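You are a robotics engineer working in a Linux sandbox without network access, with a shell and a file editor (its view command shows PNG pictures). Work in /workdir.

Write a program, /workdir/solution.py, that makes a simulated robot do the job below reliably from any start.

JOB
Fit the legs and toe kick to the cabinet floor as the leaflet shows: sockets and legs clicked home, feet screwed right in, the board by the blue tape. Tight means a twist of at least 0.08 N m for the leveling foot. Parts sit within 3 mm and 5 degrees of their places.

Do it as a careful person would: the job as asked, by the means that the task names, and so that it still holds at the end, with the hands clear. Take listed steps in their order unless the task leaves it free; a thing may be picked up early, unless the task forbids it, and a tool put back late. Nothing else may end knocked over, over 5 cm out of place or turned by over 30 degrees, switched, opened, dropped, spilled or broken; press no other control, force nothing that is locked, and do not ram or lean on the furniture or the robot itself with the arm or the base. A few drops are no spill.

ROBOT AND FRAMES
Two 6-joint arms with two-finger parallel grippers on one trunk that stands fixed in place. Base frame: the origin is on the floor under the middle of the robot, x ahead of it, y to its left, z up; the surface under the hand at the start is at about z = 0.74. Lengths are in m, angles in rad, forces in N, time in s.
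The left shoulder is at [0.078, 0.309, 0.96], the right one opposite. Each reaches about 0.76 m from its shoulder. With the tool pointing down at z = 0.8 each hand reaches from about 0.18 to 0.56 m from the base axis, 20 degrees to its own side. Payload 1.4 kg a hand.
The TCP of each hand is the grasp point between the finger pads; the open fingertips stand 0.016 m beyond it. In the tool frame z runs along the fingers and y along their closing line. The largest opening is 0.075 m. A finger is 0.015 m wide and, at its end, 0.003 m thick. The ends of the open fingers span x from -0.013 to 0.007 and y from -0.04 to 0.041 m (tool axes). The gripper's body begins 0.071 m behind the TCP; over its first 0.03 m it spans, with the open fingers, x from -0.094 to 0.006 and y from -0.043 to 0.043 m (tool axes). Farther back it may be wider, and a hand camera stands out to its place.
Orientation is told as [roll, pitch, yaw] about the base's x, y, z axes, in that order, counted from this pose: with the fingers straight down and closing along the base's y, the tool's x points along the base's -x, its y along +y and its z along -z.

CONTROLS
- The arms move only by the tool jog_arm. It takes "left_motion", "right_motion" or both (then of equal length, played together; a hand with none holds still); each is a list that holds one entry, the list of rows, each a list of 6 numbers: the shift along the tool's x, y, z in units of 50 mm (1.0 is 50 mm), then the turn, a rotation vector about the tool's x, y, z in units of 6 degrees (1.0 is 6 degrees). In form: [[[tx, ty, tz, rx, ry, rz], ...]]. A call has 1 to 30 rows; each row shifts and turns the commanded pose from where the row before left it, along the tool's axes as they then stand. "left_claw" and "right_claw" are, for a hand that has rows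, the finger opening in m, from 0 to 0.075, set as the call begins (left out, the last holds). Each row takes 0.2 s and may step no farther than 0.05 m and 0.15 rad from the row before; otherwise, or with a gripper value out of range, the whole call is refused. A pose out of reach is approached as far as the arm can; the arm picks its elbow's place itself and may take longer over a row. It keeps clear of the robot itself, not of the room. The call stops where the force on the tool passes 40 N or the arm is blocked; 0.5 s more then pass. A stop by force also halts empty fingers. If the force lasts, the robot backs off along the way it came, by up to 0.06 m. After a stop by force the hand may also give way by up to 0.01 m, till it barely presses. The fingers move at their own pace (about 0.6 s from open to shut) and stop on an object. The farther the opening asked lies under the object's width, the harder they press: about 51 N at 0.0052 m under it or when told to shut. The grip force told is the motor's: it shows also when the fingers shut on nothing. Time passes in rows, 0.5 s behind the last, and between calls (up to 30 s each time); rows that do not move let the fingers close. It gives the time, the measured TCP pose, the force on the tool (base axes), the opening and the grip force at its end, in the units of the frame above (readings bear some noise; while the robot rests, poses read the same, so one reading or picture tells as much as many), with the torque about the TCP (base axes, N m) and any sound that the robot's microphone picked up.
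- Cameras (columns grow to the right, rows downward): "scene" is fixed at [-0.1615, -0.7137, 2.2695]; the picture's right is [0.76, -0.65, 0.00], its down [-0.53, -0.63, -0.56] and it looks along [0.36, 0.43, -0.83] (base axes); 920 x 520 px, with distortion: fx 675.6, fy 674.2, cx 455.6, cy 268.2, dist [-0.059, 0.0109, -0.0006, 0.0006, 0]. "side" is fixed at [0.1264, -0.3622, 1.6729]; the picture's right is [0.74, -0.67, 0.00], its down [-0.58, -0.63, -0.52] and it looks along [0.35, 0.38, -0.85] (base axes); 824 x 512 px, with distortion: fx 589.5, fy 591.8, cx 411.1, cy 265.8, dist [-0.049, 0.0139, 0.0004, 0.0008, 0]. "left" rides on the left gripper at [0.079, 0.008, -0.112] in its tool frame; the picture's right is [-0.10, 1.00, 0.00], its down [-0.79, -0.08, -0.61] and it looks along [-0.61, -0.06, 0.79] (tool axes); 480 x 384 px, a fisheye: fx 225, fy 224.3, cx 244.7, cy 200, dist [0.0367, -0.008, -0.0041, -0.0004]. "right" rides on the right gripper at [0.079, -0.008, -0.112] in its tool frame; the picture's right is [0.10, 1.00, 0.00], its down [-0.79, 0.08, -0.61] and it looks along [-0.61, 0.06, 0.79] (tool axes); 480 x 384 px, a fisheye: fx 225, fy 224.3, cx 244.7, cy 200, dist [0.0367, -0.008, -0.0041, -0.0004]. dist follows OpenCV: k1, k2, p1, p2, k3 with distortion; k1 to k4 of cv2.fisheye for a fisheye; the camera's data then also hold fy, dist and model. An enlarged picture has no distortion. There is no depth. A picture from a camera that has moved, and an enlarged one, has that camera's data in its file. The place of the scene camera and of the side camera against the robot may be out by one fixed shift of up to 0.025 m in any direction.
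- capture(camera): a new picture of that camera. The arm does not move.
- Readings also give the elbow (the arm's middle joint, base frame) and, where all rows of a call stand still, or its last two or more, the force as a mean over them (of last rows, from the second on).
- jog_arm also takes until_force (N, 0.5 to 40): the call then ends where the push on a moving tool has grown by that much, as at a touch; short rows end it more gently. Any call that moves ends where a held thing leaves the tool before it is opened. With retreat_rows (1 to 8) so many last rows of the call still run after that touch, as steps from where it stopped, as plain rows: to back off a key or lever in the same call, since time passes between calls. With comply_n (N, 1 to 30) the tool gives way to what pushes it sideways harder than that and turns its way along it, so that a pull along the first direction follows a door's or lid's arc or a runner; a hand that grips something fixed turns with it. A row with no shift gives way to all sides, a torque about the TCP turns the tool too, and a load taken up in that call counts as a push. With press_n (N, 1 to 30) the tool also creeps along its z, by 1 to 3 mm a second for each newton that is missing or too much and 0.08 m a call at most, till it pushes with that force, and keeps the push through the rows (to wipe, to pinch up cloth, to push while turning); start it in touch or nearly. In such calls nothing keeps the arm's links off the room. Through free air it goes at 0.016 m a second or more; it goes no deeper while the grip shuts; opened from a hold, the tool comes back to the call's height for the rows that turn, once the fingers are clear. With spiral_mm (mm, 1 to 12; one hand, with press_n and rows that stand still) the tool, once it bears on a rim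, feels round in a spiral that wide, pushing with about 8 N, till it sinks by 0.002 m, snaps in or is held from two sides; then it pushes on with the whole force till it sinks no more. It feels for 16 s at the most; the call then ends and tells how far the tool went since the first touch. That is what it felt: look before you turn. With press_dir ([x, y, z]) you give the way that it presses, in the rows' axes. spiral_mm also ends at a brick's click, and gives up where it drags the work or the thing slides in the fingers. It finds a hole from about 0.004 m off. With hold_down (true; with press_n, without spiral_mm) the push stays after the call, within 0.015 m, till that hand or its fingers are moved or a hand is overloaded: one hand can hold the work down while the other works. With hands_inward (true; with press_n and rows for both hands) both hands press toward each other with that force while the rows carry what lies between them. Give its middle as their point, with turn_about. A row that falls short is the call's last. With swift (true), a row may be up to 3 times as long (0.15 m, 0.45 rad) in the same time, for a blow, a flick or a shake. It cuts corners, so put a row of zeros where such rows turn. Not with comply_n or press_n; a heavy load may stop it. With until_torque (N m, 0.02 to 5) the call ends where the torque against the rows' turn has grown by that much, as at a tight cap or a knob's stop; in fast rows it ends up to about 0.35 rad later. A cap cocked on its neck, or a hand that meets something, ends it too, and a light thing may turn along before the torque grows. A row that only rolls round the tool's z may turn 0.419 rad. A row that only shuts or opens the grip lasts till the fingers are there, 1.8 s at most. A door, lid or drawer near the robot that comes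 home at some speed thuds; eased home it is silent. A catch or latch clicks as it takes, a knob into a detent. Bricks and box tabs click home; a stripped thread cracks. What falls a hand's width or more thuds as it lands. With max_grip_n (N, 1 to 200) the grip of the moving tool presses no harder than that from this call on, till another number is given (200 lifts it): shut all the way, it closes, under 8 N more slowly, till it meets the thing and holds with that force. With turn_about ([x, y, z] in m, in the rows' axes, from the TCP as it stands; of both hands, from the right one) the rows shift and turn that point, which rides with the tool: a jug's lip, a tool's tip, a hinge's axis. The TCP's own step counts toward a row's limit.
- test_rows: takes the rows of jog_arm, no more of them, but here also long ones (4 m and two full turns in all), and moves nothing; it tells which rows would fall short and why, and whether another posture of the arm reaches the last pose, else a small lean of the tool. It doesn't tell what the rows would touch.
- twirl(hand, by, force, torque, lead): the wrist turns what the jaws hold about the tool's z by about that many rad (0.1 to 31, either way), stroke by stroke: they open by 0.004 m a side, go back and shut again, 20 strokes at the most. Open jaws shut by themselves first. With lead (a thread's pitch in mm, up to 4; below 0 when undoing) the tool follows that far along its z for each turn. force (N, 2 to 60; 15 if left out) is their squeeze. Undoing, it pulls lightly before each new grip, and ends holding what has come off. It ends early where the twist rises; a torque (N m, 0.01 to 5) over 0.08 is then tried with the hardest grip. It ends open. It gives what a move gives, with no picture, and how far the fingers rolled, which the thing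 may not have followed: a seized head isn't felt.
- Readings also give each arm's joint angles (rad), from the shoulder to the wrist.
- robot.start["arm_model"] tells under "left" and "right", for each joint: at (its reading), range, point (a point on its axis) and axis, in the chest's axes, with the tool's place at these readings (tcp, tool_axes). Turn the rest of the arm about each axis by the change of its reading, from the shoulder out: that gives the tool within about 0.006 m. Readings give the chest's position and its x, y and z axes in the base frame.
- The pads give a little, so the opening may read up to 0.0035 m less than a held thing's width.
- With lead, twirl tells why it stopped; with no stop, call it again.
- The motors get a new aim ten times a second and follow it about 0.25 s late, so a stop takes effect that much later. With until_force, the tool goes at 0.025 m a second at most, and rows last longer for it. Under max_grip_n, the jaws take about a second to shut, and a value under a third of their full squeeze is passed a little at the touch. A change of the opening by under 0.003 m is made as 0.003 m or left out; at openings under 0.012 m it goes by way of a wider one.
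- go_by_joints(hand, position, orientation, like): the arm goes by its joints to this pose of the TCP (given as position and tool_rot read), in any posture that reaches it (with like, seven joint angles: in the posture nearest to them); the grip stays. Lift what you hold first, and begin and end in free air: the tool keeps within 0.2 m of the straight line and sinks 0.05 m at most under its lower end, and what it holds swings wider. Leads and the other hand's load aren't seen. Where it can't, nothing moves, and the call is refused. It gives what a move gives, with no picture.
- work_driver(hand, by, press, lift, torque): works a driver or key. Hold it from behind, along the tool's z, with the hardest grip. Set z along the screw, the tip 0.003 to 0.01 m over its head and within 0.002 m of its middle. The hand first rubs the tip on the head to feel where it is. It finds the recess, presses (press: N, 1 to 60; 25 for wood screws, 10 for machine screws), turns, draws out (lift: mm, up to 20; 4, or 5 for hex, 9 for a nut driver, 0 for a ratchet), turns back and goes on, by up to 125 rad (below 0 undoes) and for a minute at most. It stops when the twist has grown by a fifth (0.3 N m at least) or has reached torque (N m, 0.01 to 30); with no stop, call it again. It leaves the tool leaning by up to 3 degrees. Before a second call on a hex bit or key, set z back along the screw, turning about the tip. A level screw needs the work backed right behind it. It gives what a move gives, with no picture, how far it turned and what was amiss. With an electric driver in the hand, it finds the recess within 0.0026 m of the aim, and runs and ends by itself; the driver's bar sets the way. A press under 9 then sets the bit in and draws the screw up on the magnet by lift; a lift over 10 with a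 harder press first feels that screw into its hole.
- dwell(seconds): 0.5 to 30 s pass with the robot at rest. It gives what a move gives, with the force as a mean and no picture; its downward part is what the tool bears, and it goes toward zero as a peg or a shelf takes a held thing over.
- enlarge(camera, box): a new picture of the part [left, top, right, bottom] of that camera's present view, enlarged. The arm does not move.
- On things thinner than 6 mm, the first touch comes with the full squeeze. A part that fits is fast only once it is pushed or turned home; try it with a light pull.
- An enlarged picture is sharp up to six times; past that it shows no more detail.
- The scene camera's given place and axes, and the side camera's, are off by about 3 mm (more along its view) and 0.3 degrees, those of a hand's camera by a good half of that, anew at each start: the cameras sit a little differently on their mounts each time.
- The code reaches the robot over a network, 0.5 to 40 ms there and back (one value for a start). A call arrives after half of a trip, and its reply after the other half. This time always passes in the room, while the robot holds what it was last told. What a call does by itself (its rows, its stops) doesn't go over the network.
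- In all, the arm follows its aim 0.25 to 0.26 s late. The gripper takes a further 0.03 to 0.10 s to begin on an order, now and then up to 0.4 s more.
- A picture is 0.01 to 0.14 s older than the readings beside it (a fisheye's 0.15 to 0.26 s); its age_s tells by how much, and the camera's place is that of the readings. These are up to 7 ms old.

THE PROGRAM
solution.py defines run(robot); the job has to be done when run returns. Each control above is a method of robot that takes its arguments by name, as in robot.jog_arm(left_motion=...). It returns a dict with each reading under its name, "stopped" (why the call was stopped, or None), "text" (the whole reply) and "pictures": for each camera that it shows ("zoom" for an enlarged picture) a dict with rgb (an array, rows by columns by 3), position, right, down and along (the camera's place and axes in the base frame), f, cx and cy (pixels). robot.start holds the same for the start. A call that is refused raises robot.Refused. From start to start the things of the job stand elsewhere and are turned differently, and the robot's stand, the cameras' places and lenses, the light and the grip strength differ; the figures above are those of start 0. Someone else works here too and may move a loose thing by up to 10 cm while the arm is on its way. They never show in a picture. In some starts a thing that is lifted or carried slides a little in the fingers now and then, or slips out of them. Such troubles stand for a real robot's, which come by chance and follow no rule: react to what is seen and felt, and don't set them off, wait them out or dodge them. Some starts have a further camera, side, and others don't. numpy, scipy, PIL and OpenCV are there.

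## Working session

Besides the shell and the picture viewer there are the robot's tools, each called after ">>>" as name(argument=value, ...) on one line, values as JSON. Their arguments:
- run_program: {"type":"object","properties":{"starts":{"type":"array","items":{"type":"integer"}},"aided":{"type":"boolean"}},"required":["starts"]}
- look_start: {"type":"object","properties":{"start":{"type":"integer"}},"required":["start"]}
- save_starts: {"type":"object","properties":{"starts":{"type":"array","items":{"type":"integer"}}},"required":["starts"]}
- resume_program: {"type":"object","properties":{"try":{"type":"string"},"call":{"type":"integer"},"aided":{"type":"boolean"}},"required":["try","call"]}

Start 0 reads:
clock: 0.0
left_position: [0.2798, 0.4369, 0.9584]
left_tool_rot: [0.007, 0.003, 0.005]
left_force: [0.6, -0.3, 0.4]
left_wrist_torque: [0.02, -0.01, 0.02]
left_width: 0.075
left_gripper_force: 0.1
left_joint angles: [-0.476, 0.099, 0.0, 1.806, 1.236, 1.578, -0.469]
left_elbow: [0.1008, 0.321, 1.2231]
right_position: [0.2843, -0.1747, 1.0105]
right_tool_rot: [0.005, 0.0, 0.003]
right_force: [-0.1, 0.7, 0.1]
right_wrist_torque: [0.01, -0.01, 0.03]
right_width: 0.075
right_gripper_force: 0.0
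right_joint angles: [0.435, 0.094, 0.0, 1.606, 1.44, 1.566, 0.431]
right_elbow: [0.1011, -0.2811, 1.2228]
chest position: [-0.0001, -0.0001, 0.9601]
chest axes: [[1.0, -0.0002, 0.0], [0.0002, 1.0, 0.0], [0.0, 0.0, 1.0]]
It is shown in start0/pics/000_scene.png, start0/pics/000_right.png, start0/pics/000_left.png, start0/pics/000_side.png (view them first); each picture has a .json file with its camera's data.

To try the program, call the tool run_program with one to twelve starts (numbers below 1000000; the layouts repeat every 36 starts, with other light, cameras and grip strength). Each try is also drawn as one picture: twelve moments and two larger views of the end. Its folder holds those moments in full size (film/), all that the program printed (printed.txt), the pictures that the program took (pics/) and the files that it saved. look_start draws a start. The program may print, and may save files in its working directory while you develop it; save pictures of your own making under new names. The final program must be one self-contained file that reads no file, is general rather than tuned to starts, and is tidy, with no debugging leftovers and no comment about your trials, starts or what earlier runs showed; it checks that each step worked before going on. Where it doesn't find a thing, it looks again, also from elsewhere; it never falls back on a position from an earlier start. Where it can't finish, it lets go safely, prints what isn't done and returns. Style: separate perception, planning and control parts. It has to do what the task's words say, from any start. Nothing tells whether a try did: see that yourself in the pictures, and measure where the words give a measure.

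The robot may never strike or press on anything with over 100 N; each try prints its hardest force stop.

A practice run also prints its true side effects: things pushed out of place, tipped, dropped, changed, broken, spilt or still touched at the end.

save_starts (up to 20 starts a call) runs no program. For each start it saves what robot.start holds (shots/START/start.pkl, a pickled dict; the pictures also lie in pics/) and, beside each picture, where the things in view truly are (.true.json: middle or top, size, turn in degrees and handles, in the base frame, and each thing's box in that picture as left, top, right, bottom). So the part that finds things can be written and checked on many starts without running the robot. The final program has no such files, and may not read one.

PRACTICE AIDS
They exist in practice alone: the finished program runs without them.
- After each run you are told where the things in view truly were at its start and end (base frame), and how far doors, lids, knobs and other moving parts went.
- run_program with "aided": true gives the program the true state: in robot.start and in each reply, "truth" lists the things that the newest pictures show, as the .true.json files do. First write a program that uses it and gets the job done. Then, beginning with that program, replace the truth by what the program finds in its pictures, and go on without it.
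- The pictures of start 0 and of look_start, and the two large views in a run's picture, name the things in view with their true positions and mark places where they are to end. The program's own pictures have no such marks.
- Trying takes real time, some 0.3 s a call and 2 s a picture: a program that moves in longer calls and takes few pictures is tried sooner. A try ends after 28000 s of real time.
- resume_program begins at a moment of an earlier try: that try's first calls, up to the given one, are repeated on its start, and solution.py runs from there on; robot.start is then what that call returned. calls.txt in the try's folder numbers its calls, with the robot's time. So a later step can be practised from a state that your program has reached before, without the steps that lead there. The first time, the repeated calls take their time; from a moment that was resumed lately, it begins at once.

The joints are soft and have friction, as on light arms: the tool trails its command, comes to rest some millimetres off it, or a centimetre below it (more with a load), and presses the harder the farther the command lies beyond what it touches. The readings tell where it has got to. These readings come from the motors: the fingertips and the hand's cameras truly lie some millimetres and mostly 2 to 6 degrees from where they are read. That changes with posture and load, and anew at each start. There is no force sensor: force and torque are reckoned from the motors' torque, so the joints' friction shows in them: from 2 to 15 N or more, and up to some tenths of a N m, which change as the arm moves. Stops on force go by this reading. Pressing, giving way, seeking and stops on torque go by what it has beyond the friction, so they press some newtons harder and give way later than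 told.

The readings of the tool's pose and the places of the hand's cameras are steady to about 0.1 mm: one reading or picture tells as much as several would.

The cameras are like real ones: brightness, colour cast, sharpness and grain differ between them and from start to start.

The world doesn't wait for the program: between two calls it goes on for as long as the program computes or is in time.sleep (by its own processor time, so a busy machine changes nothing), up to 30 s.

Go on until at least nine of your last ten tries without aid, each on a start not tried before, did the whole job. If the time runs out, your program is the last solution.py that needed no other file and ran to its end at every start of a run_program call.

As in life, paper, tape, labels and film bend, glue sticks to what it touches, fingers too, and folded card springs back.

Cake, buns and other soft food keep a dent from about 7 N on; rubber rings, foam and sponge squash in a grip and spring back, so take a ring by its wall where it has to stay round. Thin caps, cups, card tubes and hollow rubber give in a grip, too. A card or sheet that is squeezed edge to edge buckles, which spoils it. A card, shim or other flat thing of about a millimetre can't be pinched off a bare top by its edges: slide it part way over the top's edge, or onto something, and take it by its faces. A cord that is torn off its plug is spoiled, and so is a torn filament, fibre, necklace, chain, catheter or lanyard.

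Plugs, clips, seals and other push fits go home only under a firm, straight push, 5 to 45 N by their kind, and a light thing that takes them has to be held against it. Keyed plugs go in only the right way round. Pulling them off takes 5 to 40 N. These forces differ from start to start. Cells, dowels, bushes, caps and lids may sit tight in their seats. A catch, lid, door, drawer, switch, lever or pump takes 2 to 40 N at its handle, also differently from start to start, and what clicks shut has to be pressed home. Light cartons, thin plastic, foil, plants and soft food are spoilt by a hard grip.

```bash
cd /workdir; ls -laR . | head -50; for f in start0/pics/*.json; do echo $f; cat $f; echo; done; nproc; free -g; python3 -V
```

```text
.:
total 16
drwxr-xr-x  4 agent agent 4096 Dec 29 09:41 .
drwxr-xr-x 22 root  root  4096 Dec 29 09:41 ..
drwxr-xr-x  2 agent agent 4096 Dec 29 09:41 pics
drwxr-xr-x  3 agent agent 4096 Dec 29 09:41 start0

./pics:
total 8
drwxr-xr-x 2 agent agent 4096 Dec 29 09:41 .
drwxr-xr-x 4 agent agent 4096 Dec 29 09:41 ..

./start0:
total 12
drwxr-xr-x 3 agent agent 4096 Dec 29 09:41 .
drwxr-xr-x 4 agent agent 4096 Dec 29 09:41 ..
drwxr-xr-x 2 agent agent 4096 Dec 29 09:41 pics

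./start0/pics:
total 2012
drwxr-xr-x 2 agent agent   4096 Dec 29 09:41 .
drwxr-xr-x 3 agent agent   4096 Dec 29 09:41 ..
-rw-r--r-- 1 agent agent    276 Jan  1  1970 000_left.json
-rw-r--r-- 1 agent agent 278642 Jan  1  1970 000_left.png
-rw-r--r-- 1 agent agent    275 Jan  1  1970 000_right.json
-rw-r--r-- 1 agent agent 277450 Jan  1  1970 000_right.png
-rw-r--r-- 1 agent agent    278 Jan  1  1970 000_scene.json
-rw-r--r-- 1 agent agent 829220 Jan  1  1970 000_scene.png
-rw-r--r-- 1 agent agent    275 Jan  1  1970 000_side.json
-rw-r--r-- 1 agent agent 641226 Jan  1  1970 000_side.png
start0/pics/000_left.json
{"position": [0.2003, 0.4439, 1.0708], "right": [0.0918, 0.9957, 0.0047], "down": [0.7898, -0.0758, 0.6086], "along": [0.6064, -0.0522, -0.7935], "f": 225.0, "cx": 244.7, "cy": 200.0, "fy": 224.3, "dist": [0.0367, -0.008, -0.0041, -0.0004], "model": "fisheye", "age_s": 0.212}
start0/pics/000_right.json
{"position": [0.2055, -0.1825, 1.1226], "right": [-0.1012, 0.9949, 0.0038], "down": [0.7867, 0.0777, 0.6124], "along": [0.609, 0.0649, -0.7905], "f": 225.0, "cx": 244.7, "cy": 200.0, "fy": 224.3, "dist": [0.0367, -0.008, -0.0041, -0.0004], "model": "fisheye", "age_s": 0.209}
start0/pics/000_scene.json
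{"position": [-0.1615, -0.7137, 2.2695], "right": [0.7638, -0.6454, 0.0], "down": [-0.5342, -0.6322, -0.5612], "along": [0.3622, 0.4286, -0.8277], "f": 675.6, "cx": 455.6, "cy": 268.2, "fy": 674.2, "dist": [-0.059, 0.0109, -0.0006, 0.0006, 0], "model": "radial", "age_s": 0.087}
start0/pics/000_side.json
{"position": [0.1264, -0.3622, 1.6729], "right": [0.738, -0.6748, 0.0], "down": [-0.5757, -0.6297, -0.5216], "along": [0.3519, 0.3849, -0.8532], "f": 589.5, "cx": 411.1, "cy": 265.8, "fy": 591.8, "dist": [-0.049, 0.0139, 0.0004, 0.0008, 0], "model": "radial", "age_s": 0.091}
2
               total        used        free      shared  buff/cache   available
Mem:               3           0           3           0           0           3
Swap:              0           0           0
Python 3.13.15
```

View /workdir/start0/pics/000_scene.png

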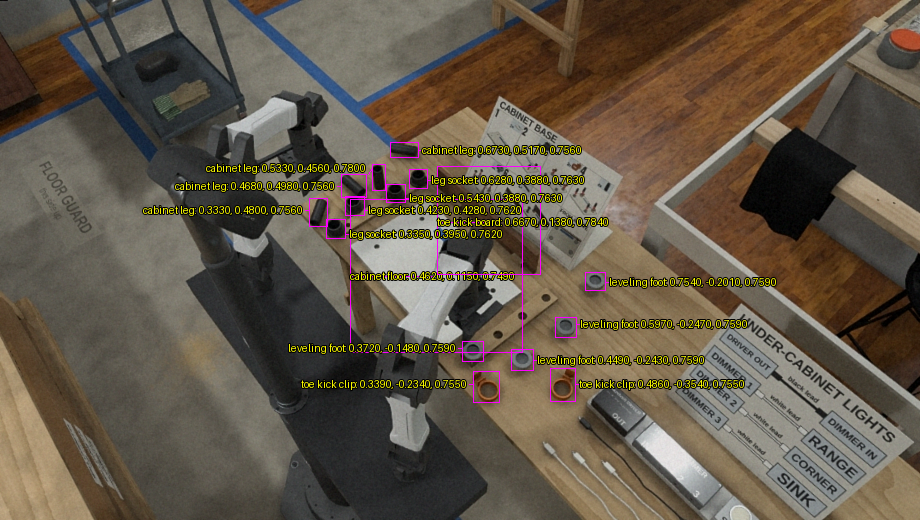

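View /workdir/start0/pics/000_side.png

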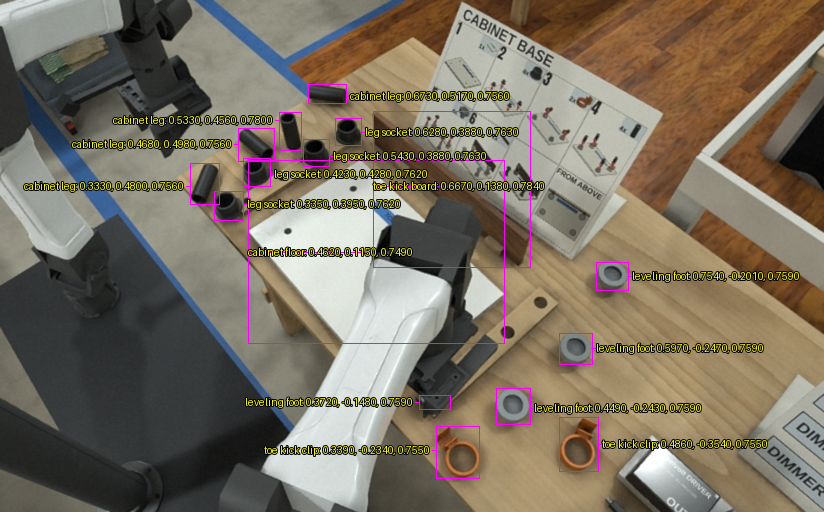

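View /workdir/start0/pics/000_left.png

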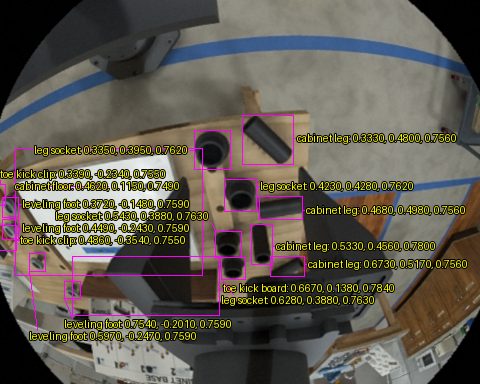

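View /workdir/start0/pics/000_right.png

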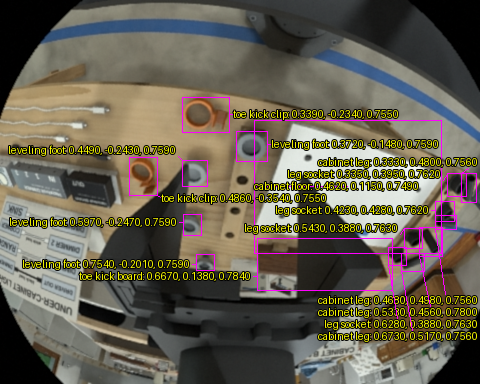

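>>> save_starts(starts=[0,1,2,3,4,5,6,7,8,9,10,11,12,13,14,15,16,17,18,19])

```text
shots/0: start.pkl, pics/000_scene.true.json, pics/000_right.true.json, pics/000_left.true.json, pics/000_side.true.json
shots/1: start.pkl, pics/000_scene.true.json, pics/000_right.true.json, pics/000_left.true.json, pics/000_side.true.json
shots/2: start.pkl, pics/000_scene.true.json, pics/000_right.true.json, pics/000_left.true.json, pics/000_side.true.json
shots/3: start.pkl, pics/000_scene.true.json, pics/000_right.true.json, pics/000_left.true.json, pics/000_side.true.json
shots/4: start.pkl, pics/000_scene.true.json, pics/000_right.true.json, pics/000_left.true.json, pics/000_side.true.json
shots/5: start.pkl, pics/000_scene.true.json, pics/000_right.true.json, pics/000_left.true.json, pics/000_side.true.json
shots/6: start.pkl, pics/000_scene.true.json, pics/000_right.true.json, pics/000_left.true.json, pics/000_side.true.json
shots/7: start.pkl, pics/000_scene.true.json, pics/000_right.true.json, pics/000_left.true.json, pics/000_side.true.json
shots/8: start.pkl, pics/000_scene.true.json, pics/000_right.true.json, pics/000_left.true.json, pics/000_side.true.json
shots/9: start.pkl, pics/000_scene.true.json, pics/000_right.true.json, pics/000_left.true.json, pics/000_side.true.json
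shots/10: start.pkl, pics/000_scene.true.json, pics/000_right.true.json, pics/000_left.true.json, pics/000_side.true.json
shots/11: start.pkl, pics/000_scene.true.json, pics/000_right.true.json, pics/000_left.true.json, pics/000_side.true.json
shots/12: start.pkl, pics/000_scene.true.json, pics/000_right.true.json, pics/000_left.true.json, pics/000_side.true.json
shots/13: start.pkl, pics/000_scene.true.json, pics/000_right.true.json, pics/000_left.true.json, pics/000_side.true.json
shots/14: start.pkl, pics/000_scene.true.json, pics/000_right.true.json, pics/000_left.true.json, pics/000_side.true.json
shots/15: start.pkl, pics/000_scene.true.json, pics/000_right.true.json, pics/000_left.true.json, pics/000_side.true.json
shots/16: start.pkl, pics/000_scene.true.json, pics/000_right.true.json, pics/000_left.true.json, pics/000_side.true.json
shots/17: start.pkl, pics/000_scene.true.json, pics/000_right.true.json, pics/000_left.true.json, pics/000_side.true.json
shots/18: start.pkl, pics/000_scene.true.json, pics/000_right.true.json, pics/000_left.true.json, pics/000_side.true.json
shots/19: start.pkl, pics/000_scene.true.json, pics/000_right.true.json, pics/000_left.true.json, pics/000_side.true.json
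```

>>> save_starts(starts=[20,21,22,23,24,25,26,27,28,29,30,31,32,33,34,35,36,37,72,108])

```text
shots/20: start.pkl, pics/000_scene.true.json, pics/000_right.true.json, pics/000_left.true.json, pics/000_side.true.json
shots/21: start.pkl, pics/000_scene.true.json, pics/000_right.true.json, pics/000_left.true.json, pics/000_side.true.json
shots/22: start.pkl, pics/000_scene.true.json, pics/000_right.true.json, pics/000_left.true.json, pics/000_side.true.json
shots/23: start.pkl, pics/000_scene.true.json, pics/000_right.true.json, pics/000_left.true.json, pics/000_side.true.json
shots/24: start.pkl, pics/000_scene.true.json, pics/000_right.true.json, pics/000_left.true.json, pics/000_side.true.json
shots/25: start.pkl, pics/000_scene.true.json, pics/000_right.true.json, pics/000_left.true.json, pics/000_side.true.json
shots/26: start.pkl, pics/000_scene.true.json, pics/000_right.true.json, pics/000_left.true.json, pics/000_side.true.json
shots/27: start.pkl, pics/000_scene.true.json, pics/000_right.true.json, pics/000_left.true.json, pics/000_side.true.json
shots/28: start.pkl, pics/000_scene.true.json, pics/000_right.true.json, pics/000_left.true.json, pics/000_side.true.json
shots/29: start.pkl, pics/000_scene.true.json, pics/000_right.true.json, pics/000_left.true.json, pics/000_side.true.json
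shots/30: start.pkl, pics/000_scene.true.json, pics/000_right.true.json, pics/000_left.true.json, pics/000_side.true.json
shots/31: start.pkl, pics/000_scene.true.json, pics/000_right.true.json, pics/000_left.true.json, pics/000_side.true.json
shots/32: start.pkl, pics/000_scene.true.json, pics/000_right.true.json, pics/000_left.true.json, pics/000_side.true.json
shots/33: start.pkl, pics/000_scene.true.json, pics/000_right.true.json, pics/000_left.true.json, pics/000_side.true.json
shots/34: start.pkl, pics/000_scene.true.json, pics/000_right.true.json, pics/000_left.true.json, pics/000_side.true.json
shots/35: start.pkl, pics/000_scene.true.json, pics/000_right.true.json, pics/000_left.true.json, pics/000_side.true.json
shots/36: start.pkl, pics/000_scene.true.json, pics/000_right.true.json, pics/000_left.true.json, pics/000_side.true.json
shots/37: start.pkl, pics/000_scene.true.json, pics/000_right.true.json, pics/000_left.true.json, pics/000_side.true.json
shots/72: start.pkl, pics/000_scene.true.json, pics/000_right.true.json, pics/000_left.true.json, pics/000_side.true.json
shots/108: start.pkl, pics/000_scene.true.json, pics/000_right.true.json, pics/000_left.true.json, pics/000_side.true.json
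```

```bash
cd /workdir; ls shots/0 shots/0/pics; cat shots/0/pics/000_scene.true.json; python3 -c "
import pickle
d=pickle.load(open('shots/0/start.pkl','rb'))
for k,v in d.items():
    if k=='pictures':
        for c,p in v.items():
            print(c,{kk:(vv.shape if hasattr(vv,'shape') and kk=='rgb' else vv) for kk,vv in p.items()})
    else: print(k,':',v)
"; pip list 2>/dev/null; which gcc g++ cc
```

```text
shots/0:
pics
start.pkl

shots/0/pics:
000_left.json
000_left.png
000_left.true.json
000_right.json
000_right.png
000_right.true.json
000_scene.json
000_scene.png
000_scene.true.json
000_side.json
000_side.png
000_side.true.json
{"time_s": 0.0, "things": [{"name": "cabinet floor", "centre": [0.462, 0.115, 0.749], "size": [0.41, 0.27, 0.018], "yaw": -92.0, "tilt": 0, "foot_top_z": [0.74, 0.758], "box": [350, 199, 522, 352]}, {"name": "toe kick clip", "centre": [0.339, -0.234, 0.755], "size": [0.051, 0.074, 0.03], "yaw": -5.0, "tilt": 0, "foot_top_z": [0.74, 0.77], "box": [473, 371, 499, 402]}, {"name": "toe kick clip", "centre": [0.486, -0.354, 0.755], "size": [0.051, 0.074, 0.03], "yaw": -69.0, "tilt": 0, "foot_top_z": [0.74, 0.77], "box": [550, 368, 575, 401]}, {"name": "toe kick board", "centre": [0.667, 0.138, 0.784], "size": [0.41, 0.012, 0.088], "yaw": -90.0, "tilt": 0, "foot_top_z": [0.74, 0.828], "box": [437, 166, 540, 274]}, {"name": "leg socket", "centre": [0.335, 0.395, 0.762], "size": [0.054, 0.054, 0.043], "yaw": -5.0, "tilt": 3, "foot_top_z": [0.739, 0.785], "box": [326, 219, 345, 238]}, {"name": "cabinet leg", "centre": [0.333, 0.48, 0.756], "size": [0.032, 0.032, 0.08], "yaw": -140.0, "tilt": 90, "foot_top_z": [0.74, 0.772], "box": [309, 198, 327, 226]}, {"name": "leveling foot", "centre": [0.372, -0.148, 0.759], "size": [0.051, 0.051, 0.038],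 "yaw": -90.0, "tilt": 0, "foot_top_z": [0.74, 0.778], "box": [462, 341, 483, 361]}, {"name": "leg socket", "centre": [0.423, 0.428, 0.762], "size": [0.054, 0.054, 0.043], "yaw": -38.0, "tilt": 2, "foot_top_z": [0.739, 0.785], "box": [345, 196, 364, 215]}, {"name": "cabinet leg", "centre": [0.468, 0.498, 0.756], "size": [0.032, 0.032, 0.08], "yaw": -87.0, "tilt": 90, "foot_top_z": [0.74, 0.772], "box": [341, 174, 366, 197]}, {"name": "leveling foot", "centre": [0.449, -0.243, 0.759], "size": [0.051, 0.051, 0.038], "yaw": -54.0, "tilt": 0, "foot_top_z": [0.74, 0.778], "box": [511, 349, 533, 370]}, {"name": "leg socket", "centre": [0.543, 0.388, 0.763], "size": [0.054, 0.054, 0.043], "yaw": -90.0, "tilt": 0, "foot_top_z": [0.741, 0.784], "box": [386, 184, 405, 202]}, {"name": "cabinet leg", "centre": [0.533, 0.456, 0.78], "size": [0.032, 0.032, 0.08], "yaw": -89.0, "tilt": 0, "foot_top_z": [0.74, 0.82], "box": [372, 164, 385, 190]}, {"name": "leveling foot", "centre": [0.754, -0.201, 0.759], "size": [0.051, 0.051, 0.038], "yaw": 2.0, "tilt": 0, "foot_top_z": [0.74, 0.778], "box": [585, 272, 605, 290]}, {"name": "leg socket", "centre": [0.628, 0.388, 0.763], "size": [0.054, 0.054, 0.043], "yaw": -90.0, "tilt": 0, "foot_top_z": [0.741, 0.784], "box": [409, 169, 427, 188]}, {"name": "cabinet leg", "centre": [0.673, 0.517, 0.756], "size": [0.032, 0.032, 0.08], "yaw": 126.0, "tilt": 90, "foot_top_z": [0.74, 0.772], "box": [390, 142, 418, 157]}, {"name": "leveling foot", "centre": [0.597, -0.247, 0.759], "size": [0.051, 0.051, 0.038], "yaw": -173.0, "tilt": 0, "foot_top_z": [0.74, 0.778], "box": [555, 317, 576, 337]}]}stopped : None
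text : clock: 0.0
left_position: [0.2798, 0.4369, 0.9584]
left_tool_rot: [0.007, 0.003, 0.005]
left_force: [0.6, -0.3, 0.4]
left_wrist_torque: [0.02, -0.01, 0.02]
left_width: 0.075
left_gripper_force: 0.1
left_joint angles: [-0.476, 0.099, 0.0, 1.806, 1.236, 1.578, -0.469]
left_elbow: [0.1008, 0.321, 1.2231]
right_position: [0.2843, -0.1747, 1.0105]
right_tool_rot: [0.005, 0.0, 0.003]
right_force: [-0.1, 0.7, 0.1]
right_wrist_torque: [0.01, -0.01, 0.03]
right_width: 0.075
right_gripper_force: 0.0
right_joint angles: [0.435, 0.094, 0.0, 1.606, 1.44, 1.566, 0.431]
right_elbow: [0.1011, -0.2811, 1.2228]
chest position: [-0.0001, -0.0001, 0.9601]
chest axes: [[1.0, -0.0002, 0.0], [0.0002, 1.0, 0.0], [0.0, 0.0, 1.0]]
clock : 0.0
left_position : [0.2798, 0.4369, 0.9584]
left_tool_rot : [0.007, 0.003, 0.005]
left_force : [0.6, -0.3, 0.4]
left_wrist_torque : [0.02, -0.01, 0.02]
left_width : 0.075
left_gripper_force : 0.1
left_joint angles : [-0.476, 0.099, 0.0, 1.806, 1.236, 1.578, -0.469]
left_elbow : [0.1008, 0.321, 1.2231]
right_position : [0.2843, -0.1747, 1.0105]
right_tool_rot : [0.005, 0.0, 0.003]
right_force : [-0.1, 0.7, 0.1]
right_wrist_torque : [0.01, -0.01, 0.03]
right_width : 0.075
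right_gripper_force : 0.0
right_joint angles : [0.435, 0.094, 0.0, 1.606, 1.44, 1.566, 0.431]
right_elbow : [0.1011, -0.2811, 1.2228]
chest position : [-0.0001, -0.0001, 0.9601]
chest axes : [[1.0, -0.0002, 0.0], [0.0002, 1.0, 0.0], [0.0, 0.0, 1.0]]
scene {'position': array([-0.1615, -0.7137,  2.2695]), 'right': array([ 0.7638, -0.6454,  0.    ]), 'down': array([-0.5342, -0.6322, -0.5612]), 'along': array([ 0.3622,  0.4286, -0.8277]), 'f': 675.6, 'cx': 455.6, 'cy': 268.2, 'fy': 674.2, 'dist': array([-0.059 ,  0.0109, -0.0006,  0.0006,  0.    ]), 'model': 'radial', 'age_s': 0.087, 'rgb': (520, 920, 3)}
right {'position': array([ 0.2055, -0.1825,  1.1226]), 'right': array([-0.1012,  0.9949,  0.0038]), 'down': array([0.7867, 0.0777, 0.6124]), 'along': array([ 0.609 ,  0.0649, -0.7905]), 'f': 225.0, 'cx': 244.7, 'cy': 200.0, 'fy': 224.3, 'dist': array([ 0.0367, -0.008 , -0.0041, -0.0004]), 'model': 'fisheye', 'age_s': 0.209, 'rgb': (384, 480, 3)}
left {'position': array([0.2003, 0.4439, 1.0708]), 'right': array([0.0918, 0.9957, 0.0047]), 'down': array([ 0.7898, -0.0758,  0.6086]), 'along': array([ 0.6064, -0.0522, -0.7935]), 'f': 225.0, 'cx': 244.7, 'cy': 200.0, 'fy': 224.3, 'dist': array([ 0.0367, -0.008 , -0.0041, -0.0004]), 'model': 'fisheye', 'age_s': 0.212, 'rgb': (384, 480, 3)}
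side {'position': array([ 0.1264, -0.3622,  1.6729]), 'right': array([ 0.738 , -0.6748,  0.    ]), 'down': array([-0.5757, -0.6297, -0.5216]), 'along': array([ 0.3519,  0.3849, -0.8532]), 'f': 589.5, 'cx': 411.1, 'cy': 265.8, 'fy': 591.8, 'dist': array([-0.049 ,  0.0139,  0.0004,  0.0008,  0.    ]), 'model': 'radial', 'age_s': 0.091, 'rgb': (512, 824, 3)}
arm_model : {'left': {'at': [-0.4756, 0.10001, 0.0, 1.80676, 1.23569, 1.5783, -0.47002], 'range': [[-2.58309, 3.01942], [-1.53589, 2.05949], [0.0, 0.0], [0.03491, 3.05433], [-1.53589, 1.53589], [0.03491, 3.10669], [-2.05949, 2.05949]], 'point': [[0.06, 0.3, -0.0409], [0.0778, 0.3091, 0.0], [0.0778, 0.3091, 0.0], [0.1012, 0.3212, 0.2627], [0.3244, 0.4362, 0.2386], [0.3595, 0.4543, 0.1645], [0.3242, 0.4364, 0.1293]], 'axis': [[0.0, 0.0, -1.0], [-0.4579, 0.889, 0.0], [0.0, 0.0, 0.0], [-0.4579, 0.889, 0.0], [-0.4579, 0.889, 0.0], [0.889, 0.4579, -0.0009], [0.0042, -0.0062, 1.0]], 'slides': [False, False, False, False, False, False, False], 'tcp': [0.2797, 0.437, -0.0016], 'tool_axes': [[-1.0, -0.0057, 0.0042], [-0.0057, 1.0, 0.0062], [-0.0042, 0.0062, -1.0]]}, 'right': {'at': [0.43476, 0.0946, 0.0, 1.60518, 1.43937, 1.56626, 0.4311], 'range': [[-2.58309, 3.01942], [-1.53589, 2.05949], [0.0, 0.0], [0.03491, 3.05433], [-1.53589, 1.53589], [0.03491, 3.10669], [-2.05949, 2.05949]], 'point': [[0.06, -0.3, -0.0409], [0.0781, -0.2916, 0.0], [0.0781, -0.2916, 0.0], [0.1008, -0.281, 0.2628], [0.3281, -0.1754, 0.2908], [0.3641, -0.1587, 0.2169], [0.3283, -0.1752, 0.1815]], 'axis': [[0.0, 0.0, 1.0], [-0.4213, 0.9069, 0.0], [0.0, 0.0, 0.0], [-0.4213, 0.9069, 0.0], [-0.4213, 0.9069, 0.0], [-0.9069, -0.4212, -0.0024], [0.0002, 0.0052, -1.0]], 'slides': [False, False, False, False, False, False, False], 'tcp': [0.2843, -0.1747, 0.0505], 'tool_axes':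 [[-1.0, -0.0037, -0.0003], [-0.0037, 1.0, 0.0052], [0.0002, 0.0052, -1.0]]}}which: no gcc in (/usr/local/sbin:/usr/local/bin:/usr/sbin:/usr/bin:/sbin:/bin)
which: no g++ in (/usr/local/sbin:/usr/local/bin:/usr/sbin:/usr/bin:/sbin:/bin)
which: no cc in (/usr/local/sbin:/usr/local/bin:/usr/sbin:/usr/bin:/sbin:/bin)
```

```bash
cd /workdir; python3 -c "
import numpy, scipy, cv2, PIL; print(numpy.__version__, scipy.__version__, cv2.__version__, PIL.__version__)
import pkgutil; print([m.name for m in pkgutil.iter_modules() if 'site-packages' in str(m.module_finder)])
"
cat > show_truth.py <<'E'
import json,sys,pickle,glob
for s in sys.argv[1:]:
    th={}
    for c in ['scene','side','left','right']:
        try: t=json.load(open(f'shots/{s}/pics/000_{c}.true.json'))['things']
        except: print('no',c); continue
        for x in t: th[(x['name'],tuple(x['centre']))]=x
    d=pickle.load(open(f'shots/{s}/start.pkl','rb'))
    print('==',s,d['left_position'],d['right_position'],d['chest position'],list(d['pictures']))
    for k in sorted(th):
        x=th[k]; print('  ',x['name'],x['centre'],x['size'],x['yaw'],x['tilt'],x['foot_top_z'], {a:b for a,b in x.items() if a not in('name','centre','size','yaw','tilt','foot_top_z','box')})
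E
python3 show_truth.py 1 2 3 36
```

```text
2.3.5 1.16.1 4.12.0 12.3.0
['OpenGL', 'PIL', 'absl', 'etils', 'fsspec', 'glfw', 'importlib_resources', 'mujoco', 'numpy', 'scipy', 'typing_extensions', 'zipp']
== 1 [0.2492, 0.4794, 0.9595] [0.3061, -0.1341, 1.0018] [-0.0001, 0.0002, 0.9601] ['scene', 'right', 'left', 'side']
   cabinet floor [0.369, 0.237, 0.749] [0.41, 0.27, 0.018] -89.0 0 [0.74, 0.758] {}
   cabinet leg [0.241, 0.551, 0.756] [0.032, 0.032, 0.08] -175.0 90 [0.74, 0.772] {}
   cabinet leg [0.337, 0.586, 0.756] [0.032, 0.032, 0.08] 44.0 90 [0.74, 0.772] {}
   cabinet leg [0.468, 0.577, 0.756] [0.032, 0.032, 0.08] 71.0 90 [0.74, 0.772] {}
   cabinet leg [0.541, 0.564, 0.756] [0.032, 0.032, 0.08] 70.0 90 [0.74, 0.772] {}
   leg socket [0.273, 0.488, 0.763] [0.054, 0.054, 0.043] -90.0 0 [0.741, 0.784] {}
   leg socket [0.358, 0.488, 0.763] [0.054, 0.054, 0.043] -90.0 0 [0.741, 0.784] {}
   leg socket [0.443, 0.488, 0.763] [0.054, 0.054, 0.043] -90.0 0 [0.741, 0.784] {}
   leg socket [0.528, 0.488, 0.763] [0.054, 0.054, 0.043] -90.0 0 [0.741, 0.784] {}
   leveling foot [0.301, -0.224, 0.759] [0.051, 0.051, 0.038] -151.0 0 [0.74, 0.778] {}
   leveling foot [0.357, -0.048, 0.759] [0.051, 0.051, 0.038] -90.0 0 [0.74, 0.778] {}
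   leveling foot [0.553, -0.149, 0.759] [0.051, 0.051, 0.038] 47.0 0 [0.74, 0.778] {}
   leveling foot [0.577, -0.04, 0.759] [0.051, 0.051, 0.038] 72.0 0 [0.74, 0.778] {}
   toe kick board [0.568, 0.22, 0.784] [0.41, 0.012, 0.088] -90.0 0 [0.74, 0.828] {}
   toe kick clip [0.267, -0.13, 0.755] [0.051, 0.074, 0.03] 165.0 0 [0.74, 0.77] {}
   toe kick clip [0.398, -0.156, 0.755] [0.051, 0.074, 0.03] -74.0 0 [0.74, 0.77] {}
== 2 [0.296, 0.411, 0.9589] [0.3338, -0.279, 0.9953] [-0.0, 0.0002, 0.96] ['scene', 'right', 'left', 'side']
   cabinet floor [0.366, 0.084, 0.749] [0.41, 0.27, 0.018] -88.0 0 [0.74, 0.758] {}
   cabinet leg [0.214, 0.429, 0.756] [0.032, 0.032, 0.08] 1.0 90 [0.74, 0.772] {}
   cabinet leg [0.312, 0.421, 0.756] [0.032, 0.032, 0.08] 147.0 90 [0.74, 0.772] {}
   cabinet leg [0.403, 0.443, 0.756] [0.032, 0.032, 0.08] 104.0 90 [0.74, 0.772] {}
   cabinet leg [0.601, 0.454, 0.756] [0.032, 0.032, 0.08] -143.0 90 [0.74, 0.772] {}
   leg socket [0.273, 0.338, 0.763] [0.054, 0.054, 0.043] -90.0 0 [0.741, 0.784] {}
   leg socket [0.358, 0.338, 0.763] [0.054, 0.054, 0.043] -90.0 0 [0.741, 0.784] {}
   leg socket [0.443, 0.338, 0.763] [0.054, 0.054, 0.043] -90.0 0 [0.741, 0.784] {}
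   leg socket [0.525, 0.383, 0.761] [0.054, 0.054, 0.043] 20.0 32 [0.726, 0.796] {}
   leveling foot [0.259, -0.276, 0.759] [0.051, 0.051, 0.038] -47.0 0 [0.74, 0.778] {}
   leveling foot [0.272, -0.198, 0.759] [0.051, 0.051, 0.038] -90.0 0 [0.74, 0.778] {}
   leveling foot [0.45, -0.234, 0.759] [0.051, 0.051, 0.038] -4.0 0 [0.74, 0.778] {}
   leveling foot [0.556, -0.236, 0.759] [0.051, 0.051, 0.038] -127.0 0 [0.74, 0.778] {}
   toe kick board [0.568, 0.07, 0.784] [0.41, 0.012, 0.088] -90.0 0 [0.74, 0.828] {}
   toe kick clip [0.372, -0.318, 0.755] [0.051, 0.074, 0.03] 117.0 0 [0.74, 0.77] {}
   toe kick clip [0.483, -0.379, 0.755] [0.051, 0.074, 0.03] 157.0 0 [0.74, 0.77] {}
== 3 [0.3036, 0.3864, 0.9581] [0.366, -0.3167, 0.9592] [-0.0001, -0.0001, 0.9598] ['scene', 'right', 'left', 'side']
   cabinet floor [0.383, 0.055, 0.749] [0.41, 0.27, 0.018] -87.0 0 [0.74, 0.758] {}
   cabinet leg [0.261, 0.465, 0.756] [0.032, 0.032, 0.08] 109.0 90 [0.74, 0.772] {}
   cabinet leg [0.334, 0.46, 0.756] [0.032, 0.032, 0.08] 107.0 90 [0.74, 0.772] {}
   cabinet leg [0.446, 0.453, 0.756] [0.032, 0.032, 0.08] 4.0 90 [0.74, 0.772] {}
   cabinet leg [0.652, 0.464, 0.756] [0.032, 0.032, 0.08] 12.0 90 [0.74, 0.772] {}
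   leg socket [0.273, 0.338, 0.763] [0.054, 0.054, 0.043] -90.0 0 [0.741, 0.784] {}
   leg socket [0.358, 0.338, 0.763] [0.054, 0.054, 0.043] -90.0 0 [0.741, 0.784] {}
   leg socket [0.443, 0.338, 0.763] [0.054, 0.054, 0.043] -90.0 0 [0.741, 0.784] {}
   leg socket [0.528, 0.338, 0.763] [0.054, 0.054, 0.043] -90.0 0 [0.741, 0.784] {}
   leveling foot [0.232, -0.288, 0.759] [0.051, 0.051, 0.038] 132.0 0 [0.74, 0.778] {}
   leveling foot [0.406, -0.282, 0.759] [0.051, 0.051, 0.038] 16.0 0 [0.74, 0.778] {}
   leveling foot [0.424, -0.418, 0.759] [0.051, 0.051, 0.038] 27.0 0 [0.74, 0.778] {}
   leveling foot [0.588, -0.248, 0.759] [0.051, 0.051, 0.038] -113.0 0 [0.74, 0.778] {}
   toe kick board [0.568, 0.07, 0.784] [0.41, 0.012, 0.088] -90.0 0 [0.74, 0.828] {}
   toe kick clip [0.271, -0.418, 0.755] [0.051, 0.074, 0.03] -102.0 0 [0.74, 0.77] {}
   toe kick clip [0.543, -0.375, 0.755] [0.051, 0.074, 0.03] 107.0 0 [0.74, 0.77] {}
== 36 [0.2776, 0.434, 0.9573] [0.3257, -0.2234, 0.9592] [0.0001, 0.0, 0.9602] ['scene', 'right', 'left', 'side']
   cabinet floor [0.462, 0.115, 0.749] [0.41, 0.27, 0.018] -92.0 0 [0.74, 0.758] {}
   cabinet leg [0.333, 0.48, 0.756] [0.032, 0.032, 0.08] -140.0 90 [0.74, 0.772] {}
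   cabinet leg [0.468, 0.498, 0.756] [0.032, 0.032, 0.08] -87.0 90 [0.74, 0.772] {}
   cabinet leg [0.533, 0.456, 0.78] [0.032, 0.032, 0.08] -89.0 0 [0.74, 0.82] {}
   cabinet leg [0.673, 0.517, 0.756] [0.032, 0.032, 0.08] 126.0 90 [0.74, 0.772] {}
   leg socket [0.335, 0.395, 0.762] [0.054, 0.054, 0.043] -5.0 3 [0.739, 0.785] {}
   leg socket [0.423, 0.428, 0.762] [0.054, 0.054, 0.043] -38.0 2 [0.739, 0.785] {}
   leg socket [0.543, 0.388, 0.763] [0.054, 0.054, 0.043] -90.0 0 [0.741, 0.784] {}
   leg socket [0.628, 0.388, 0.763] [0.054, 0.054, 0.043] -90.0 0 [0.741, 0.784] {}
   leveling foot [0.372, -0.148, 0.759] [0.051, 0.051, 0.038] -90.0 0 [0.74, 0.778] {}
   leveling foot [0.449, -0.243, 0.759] [0.051, 0.051, 0.038] -54.0 0 [0.74, 0.778] {}
   leveling foot [0.597, -0.247, 0.759] [0.051, 0.051, 0.038] -173.0 0 [0.74, 0.778] {}
   leveling foot [0.754, -0.201, 0.759] [0.051, 0.051, 0.038] 2.0 0 [0.74, 0.778] {}
   toe kick board [0.667, 0.138, 0.784] [0.41, 0.012, 0.088] -90.0 0 [0.74, 0.828] {}
   toe kick clip [0.339, -0.234, 0.755] [0.051, 0.074, 0.03] -5.0 0 [0.74, 0.77] {}
   toe kick clip [0.486, -0.354, 0.755] [0.051, 0.074, 0.03] -69.0 0 [0.74, 0.77] {}
```

```bash
cd /workdir; mkdir -p v; python3 -c "
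import cv2,numpy as np
im=cv2.imread('shots/0/pics/000_side.png')
cv2.imwrite('v/a.png',cv2.resize(im[0:512,150:700],None,fx=2.5,fy=2.5,interpolation=cv2.INTER_CUBIC))
"
```

```text
(no output)
```

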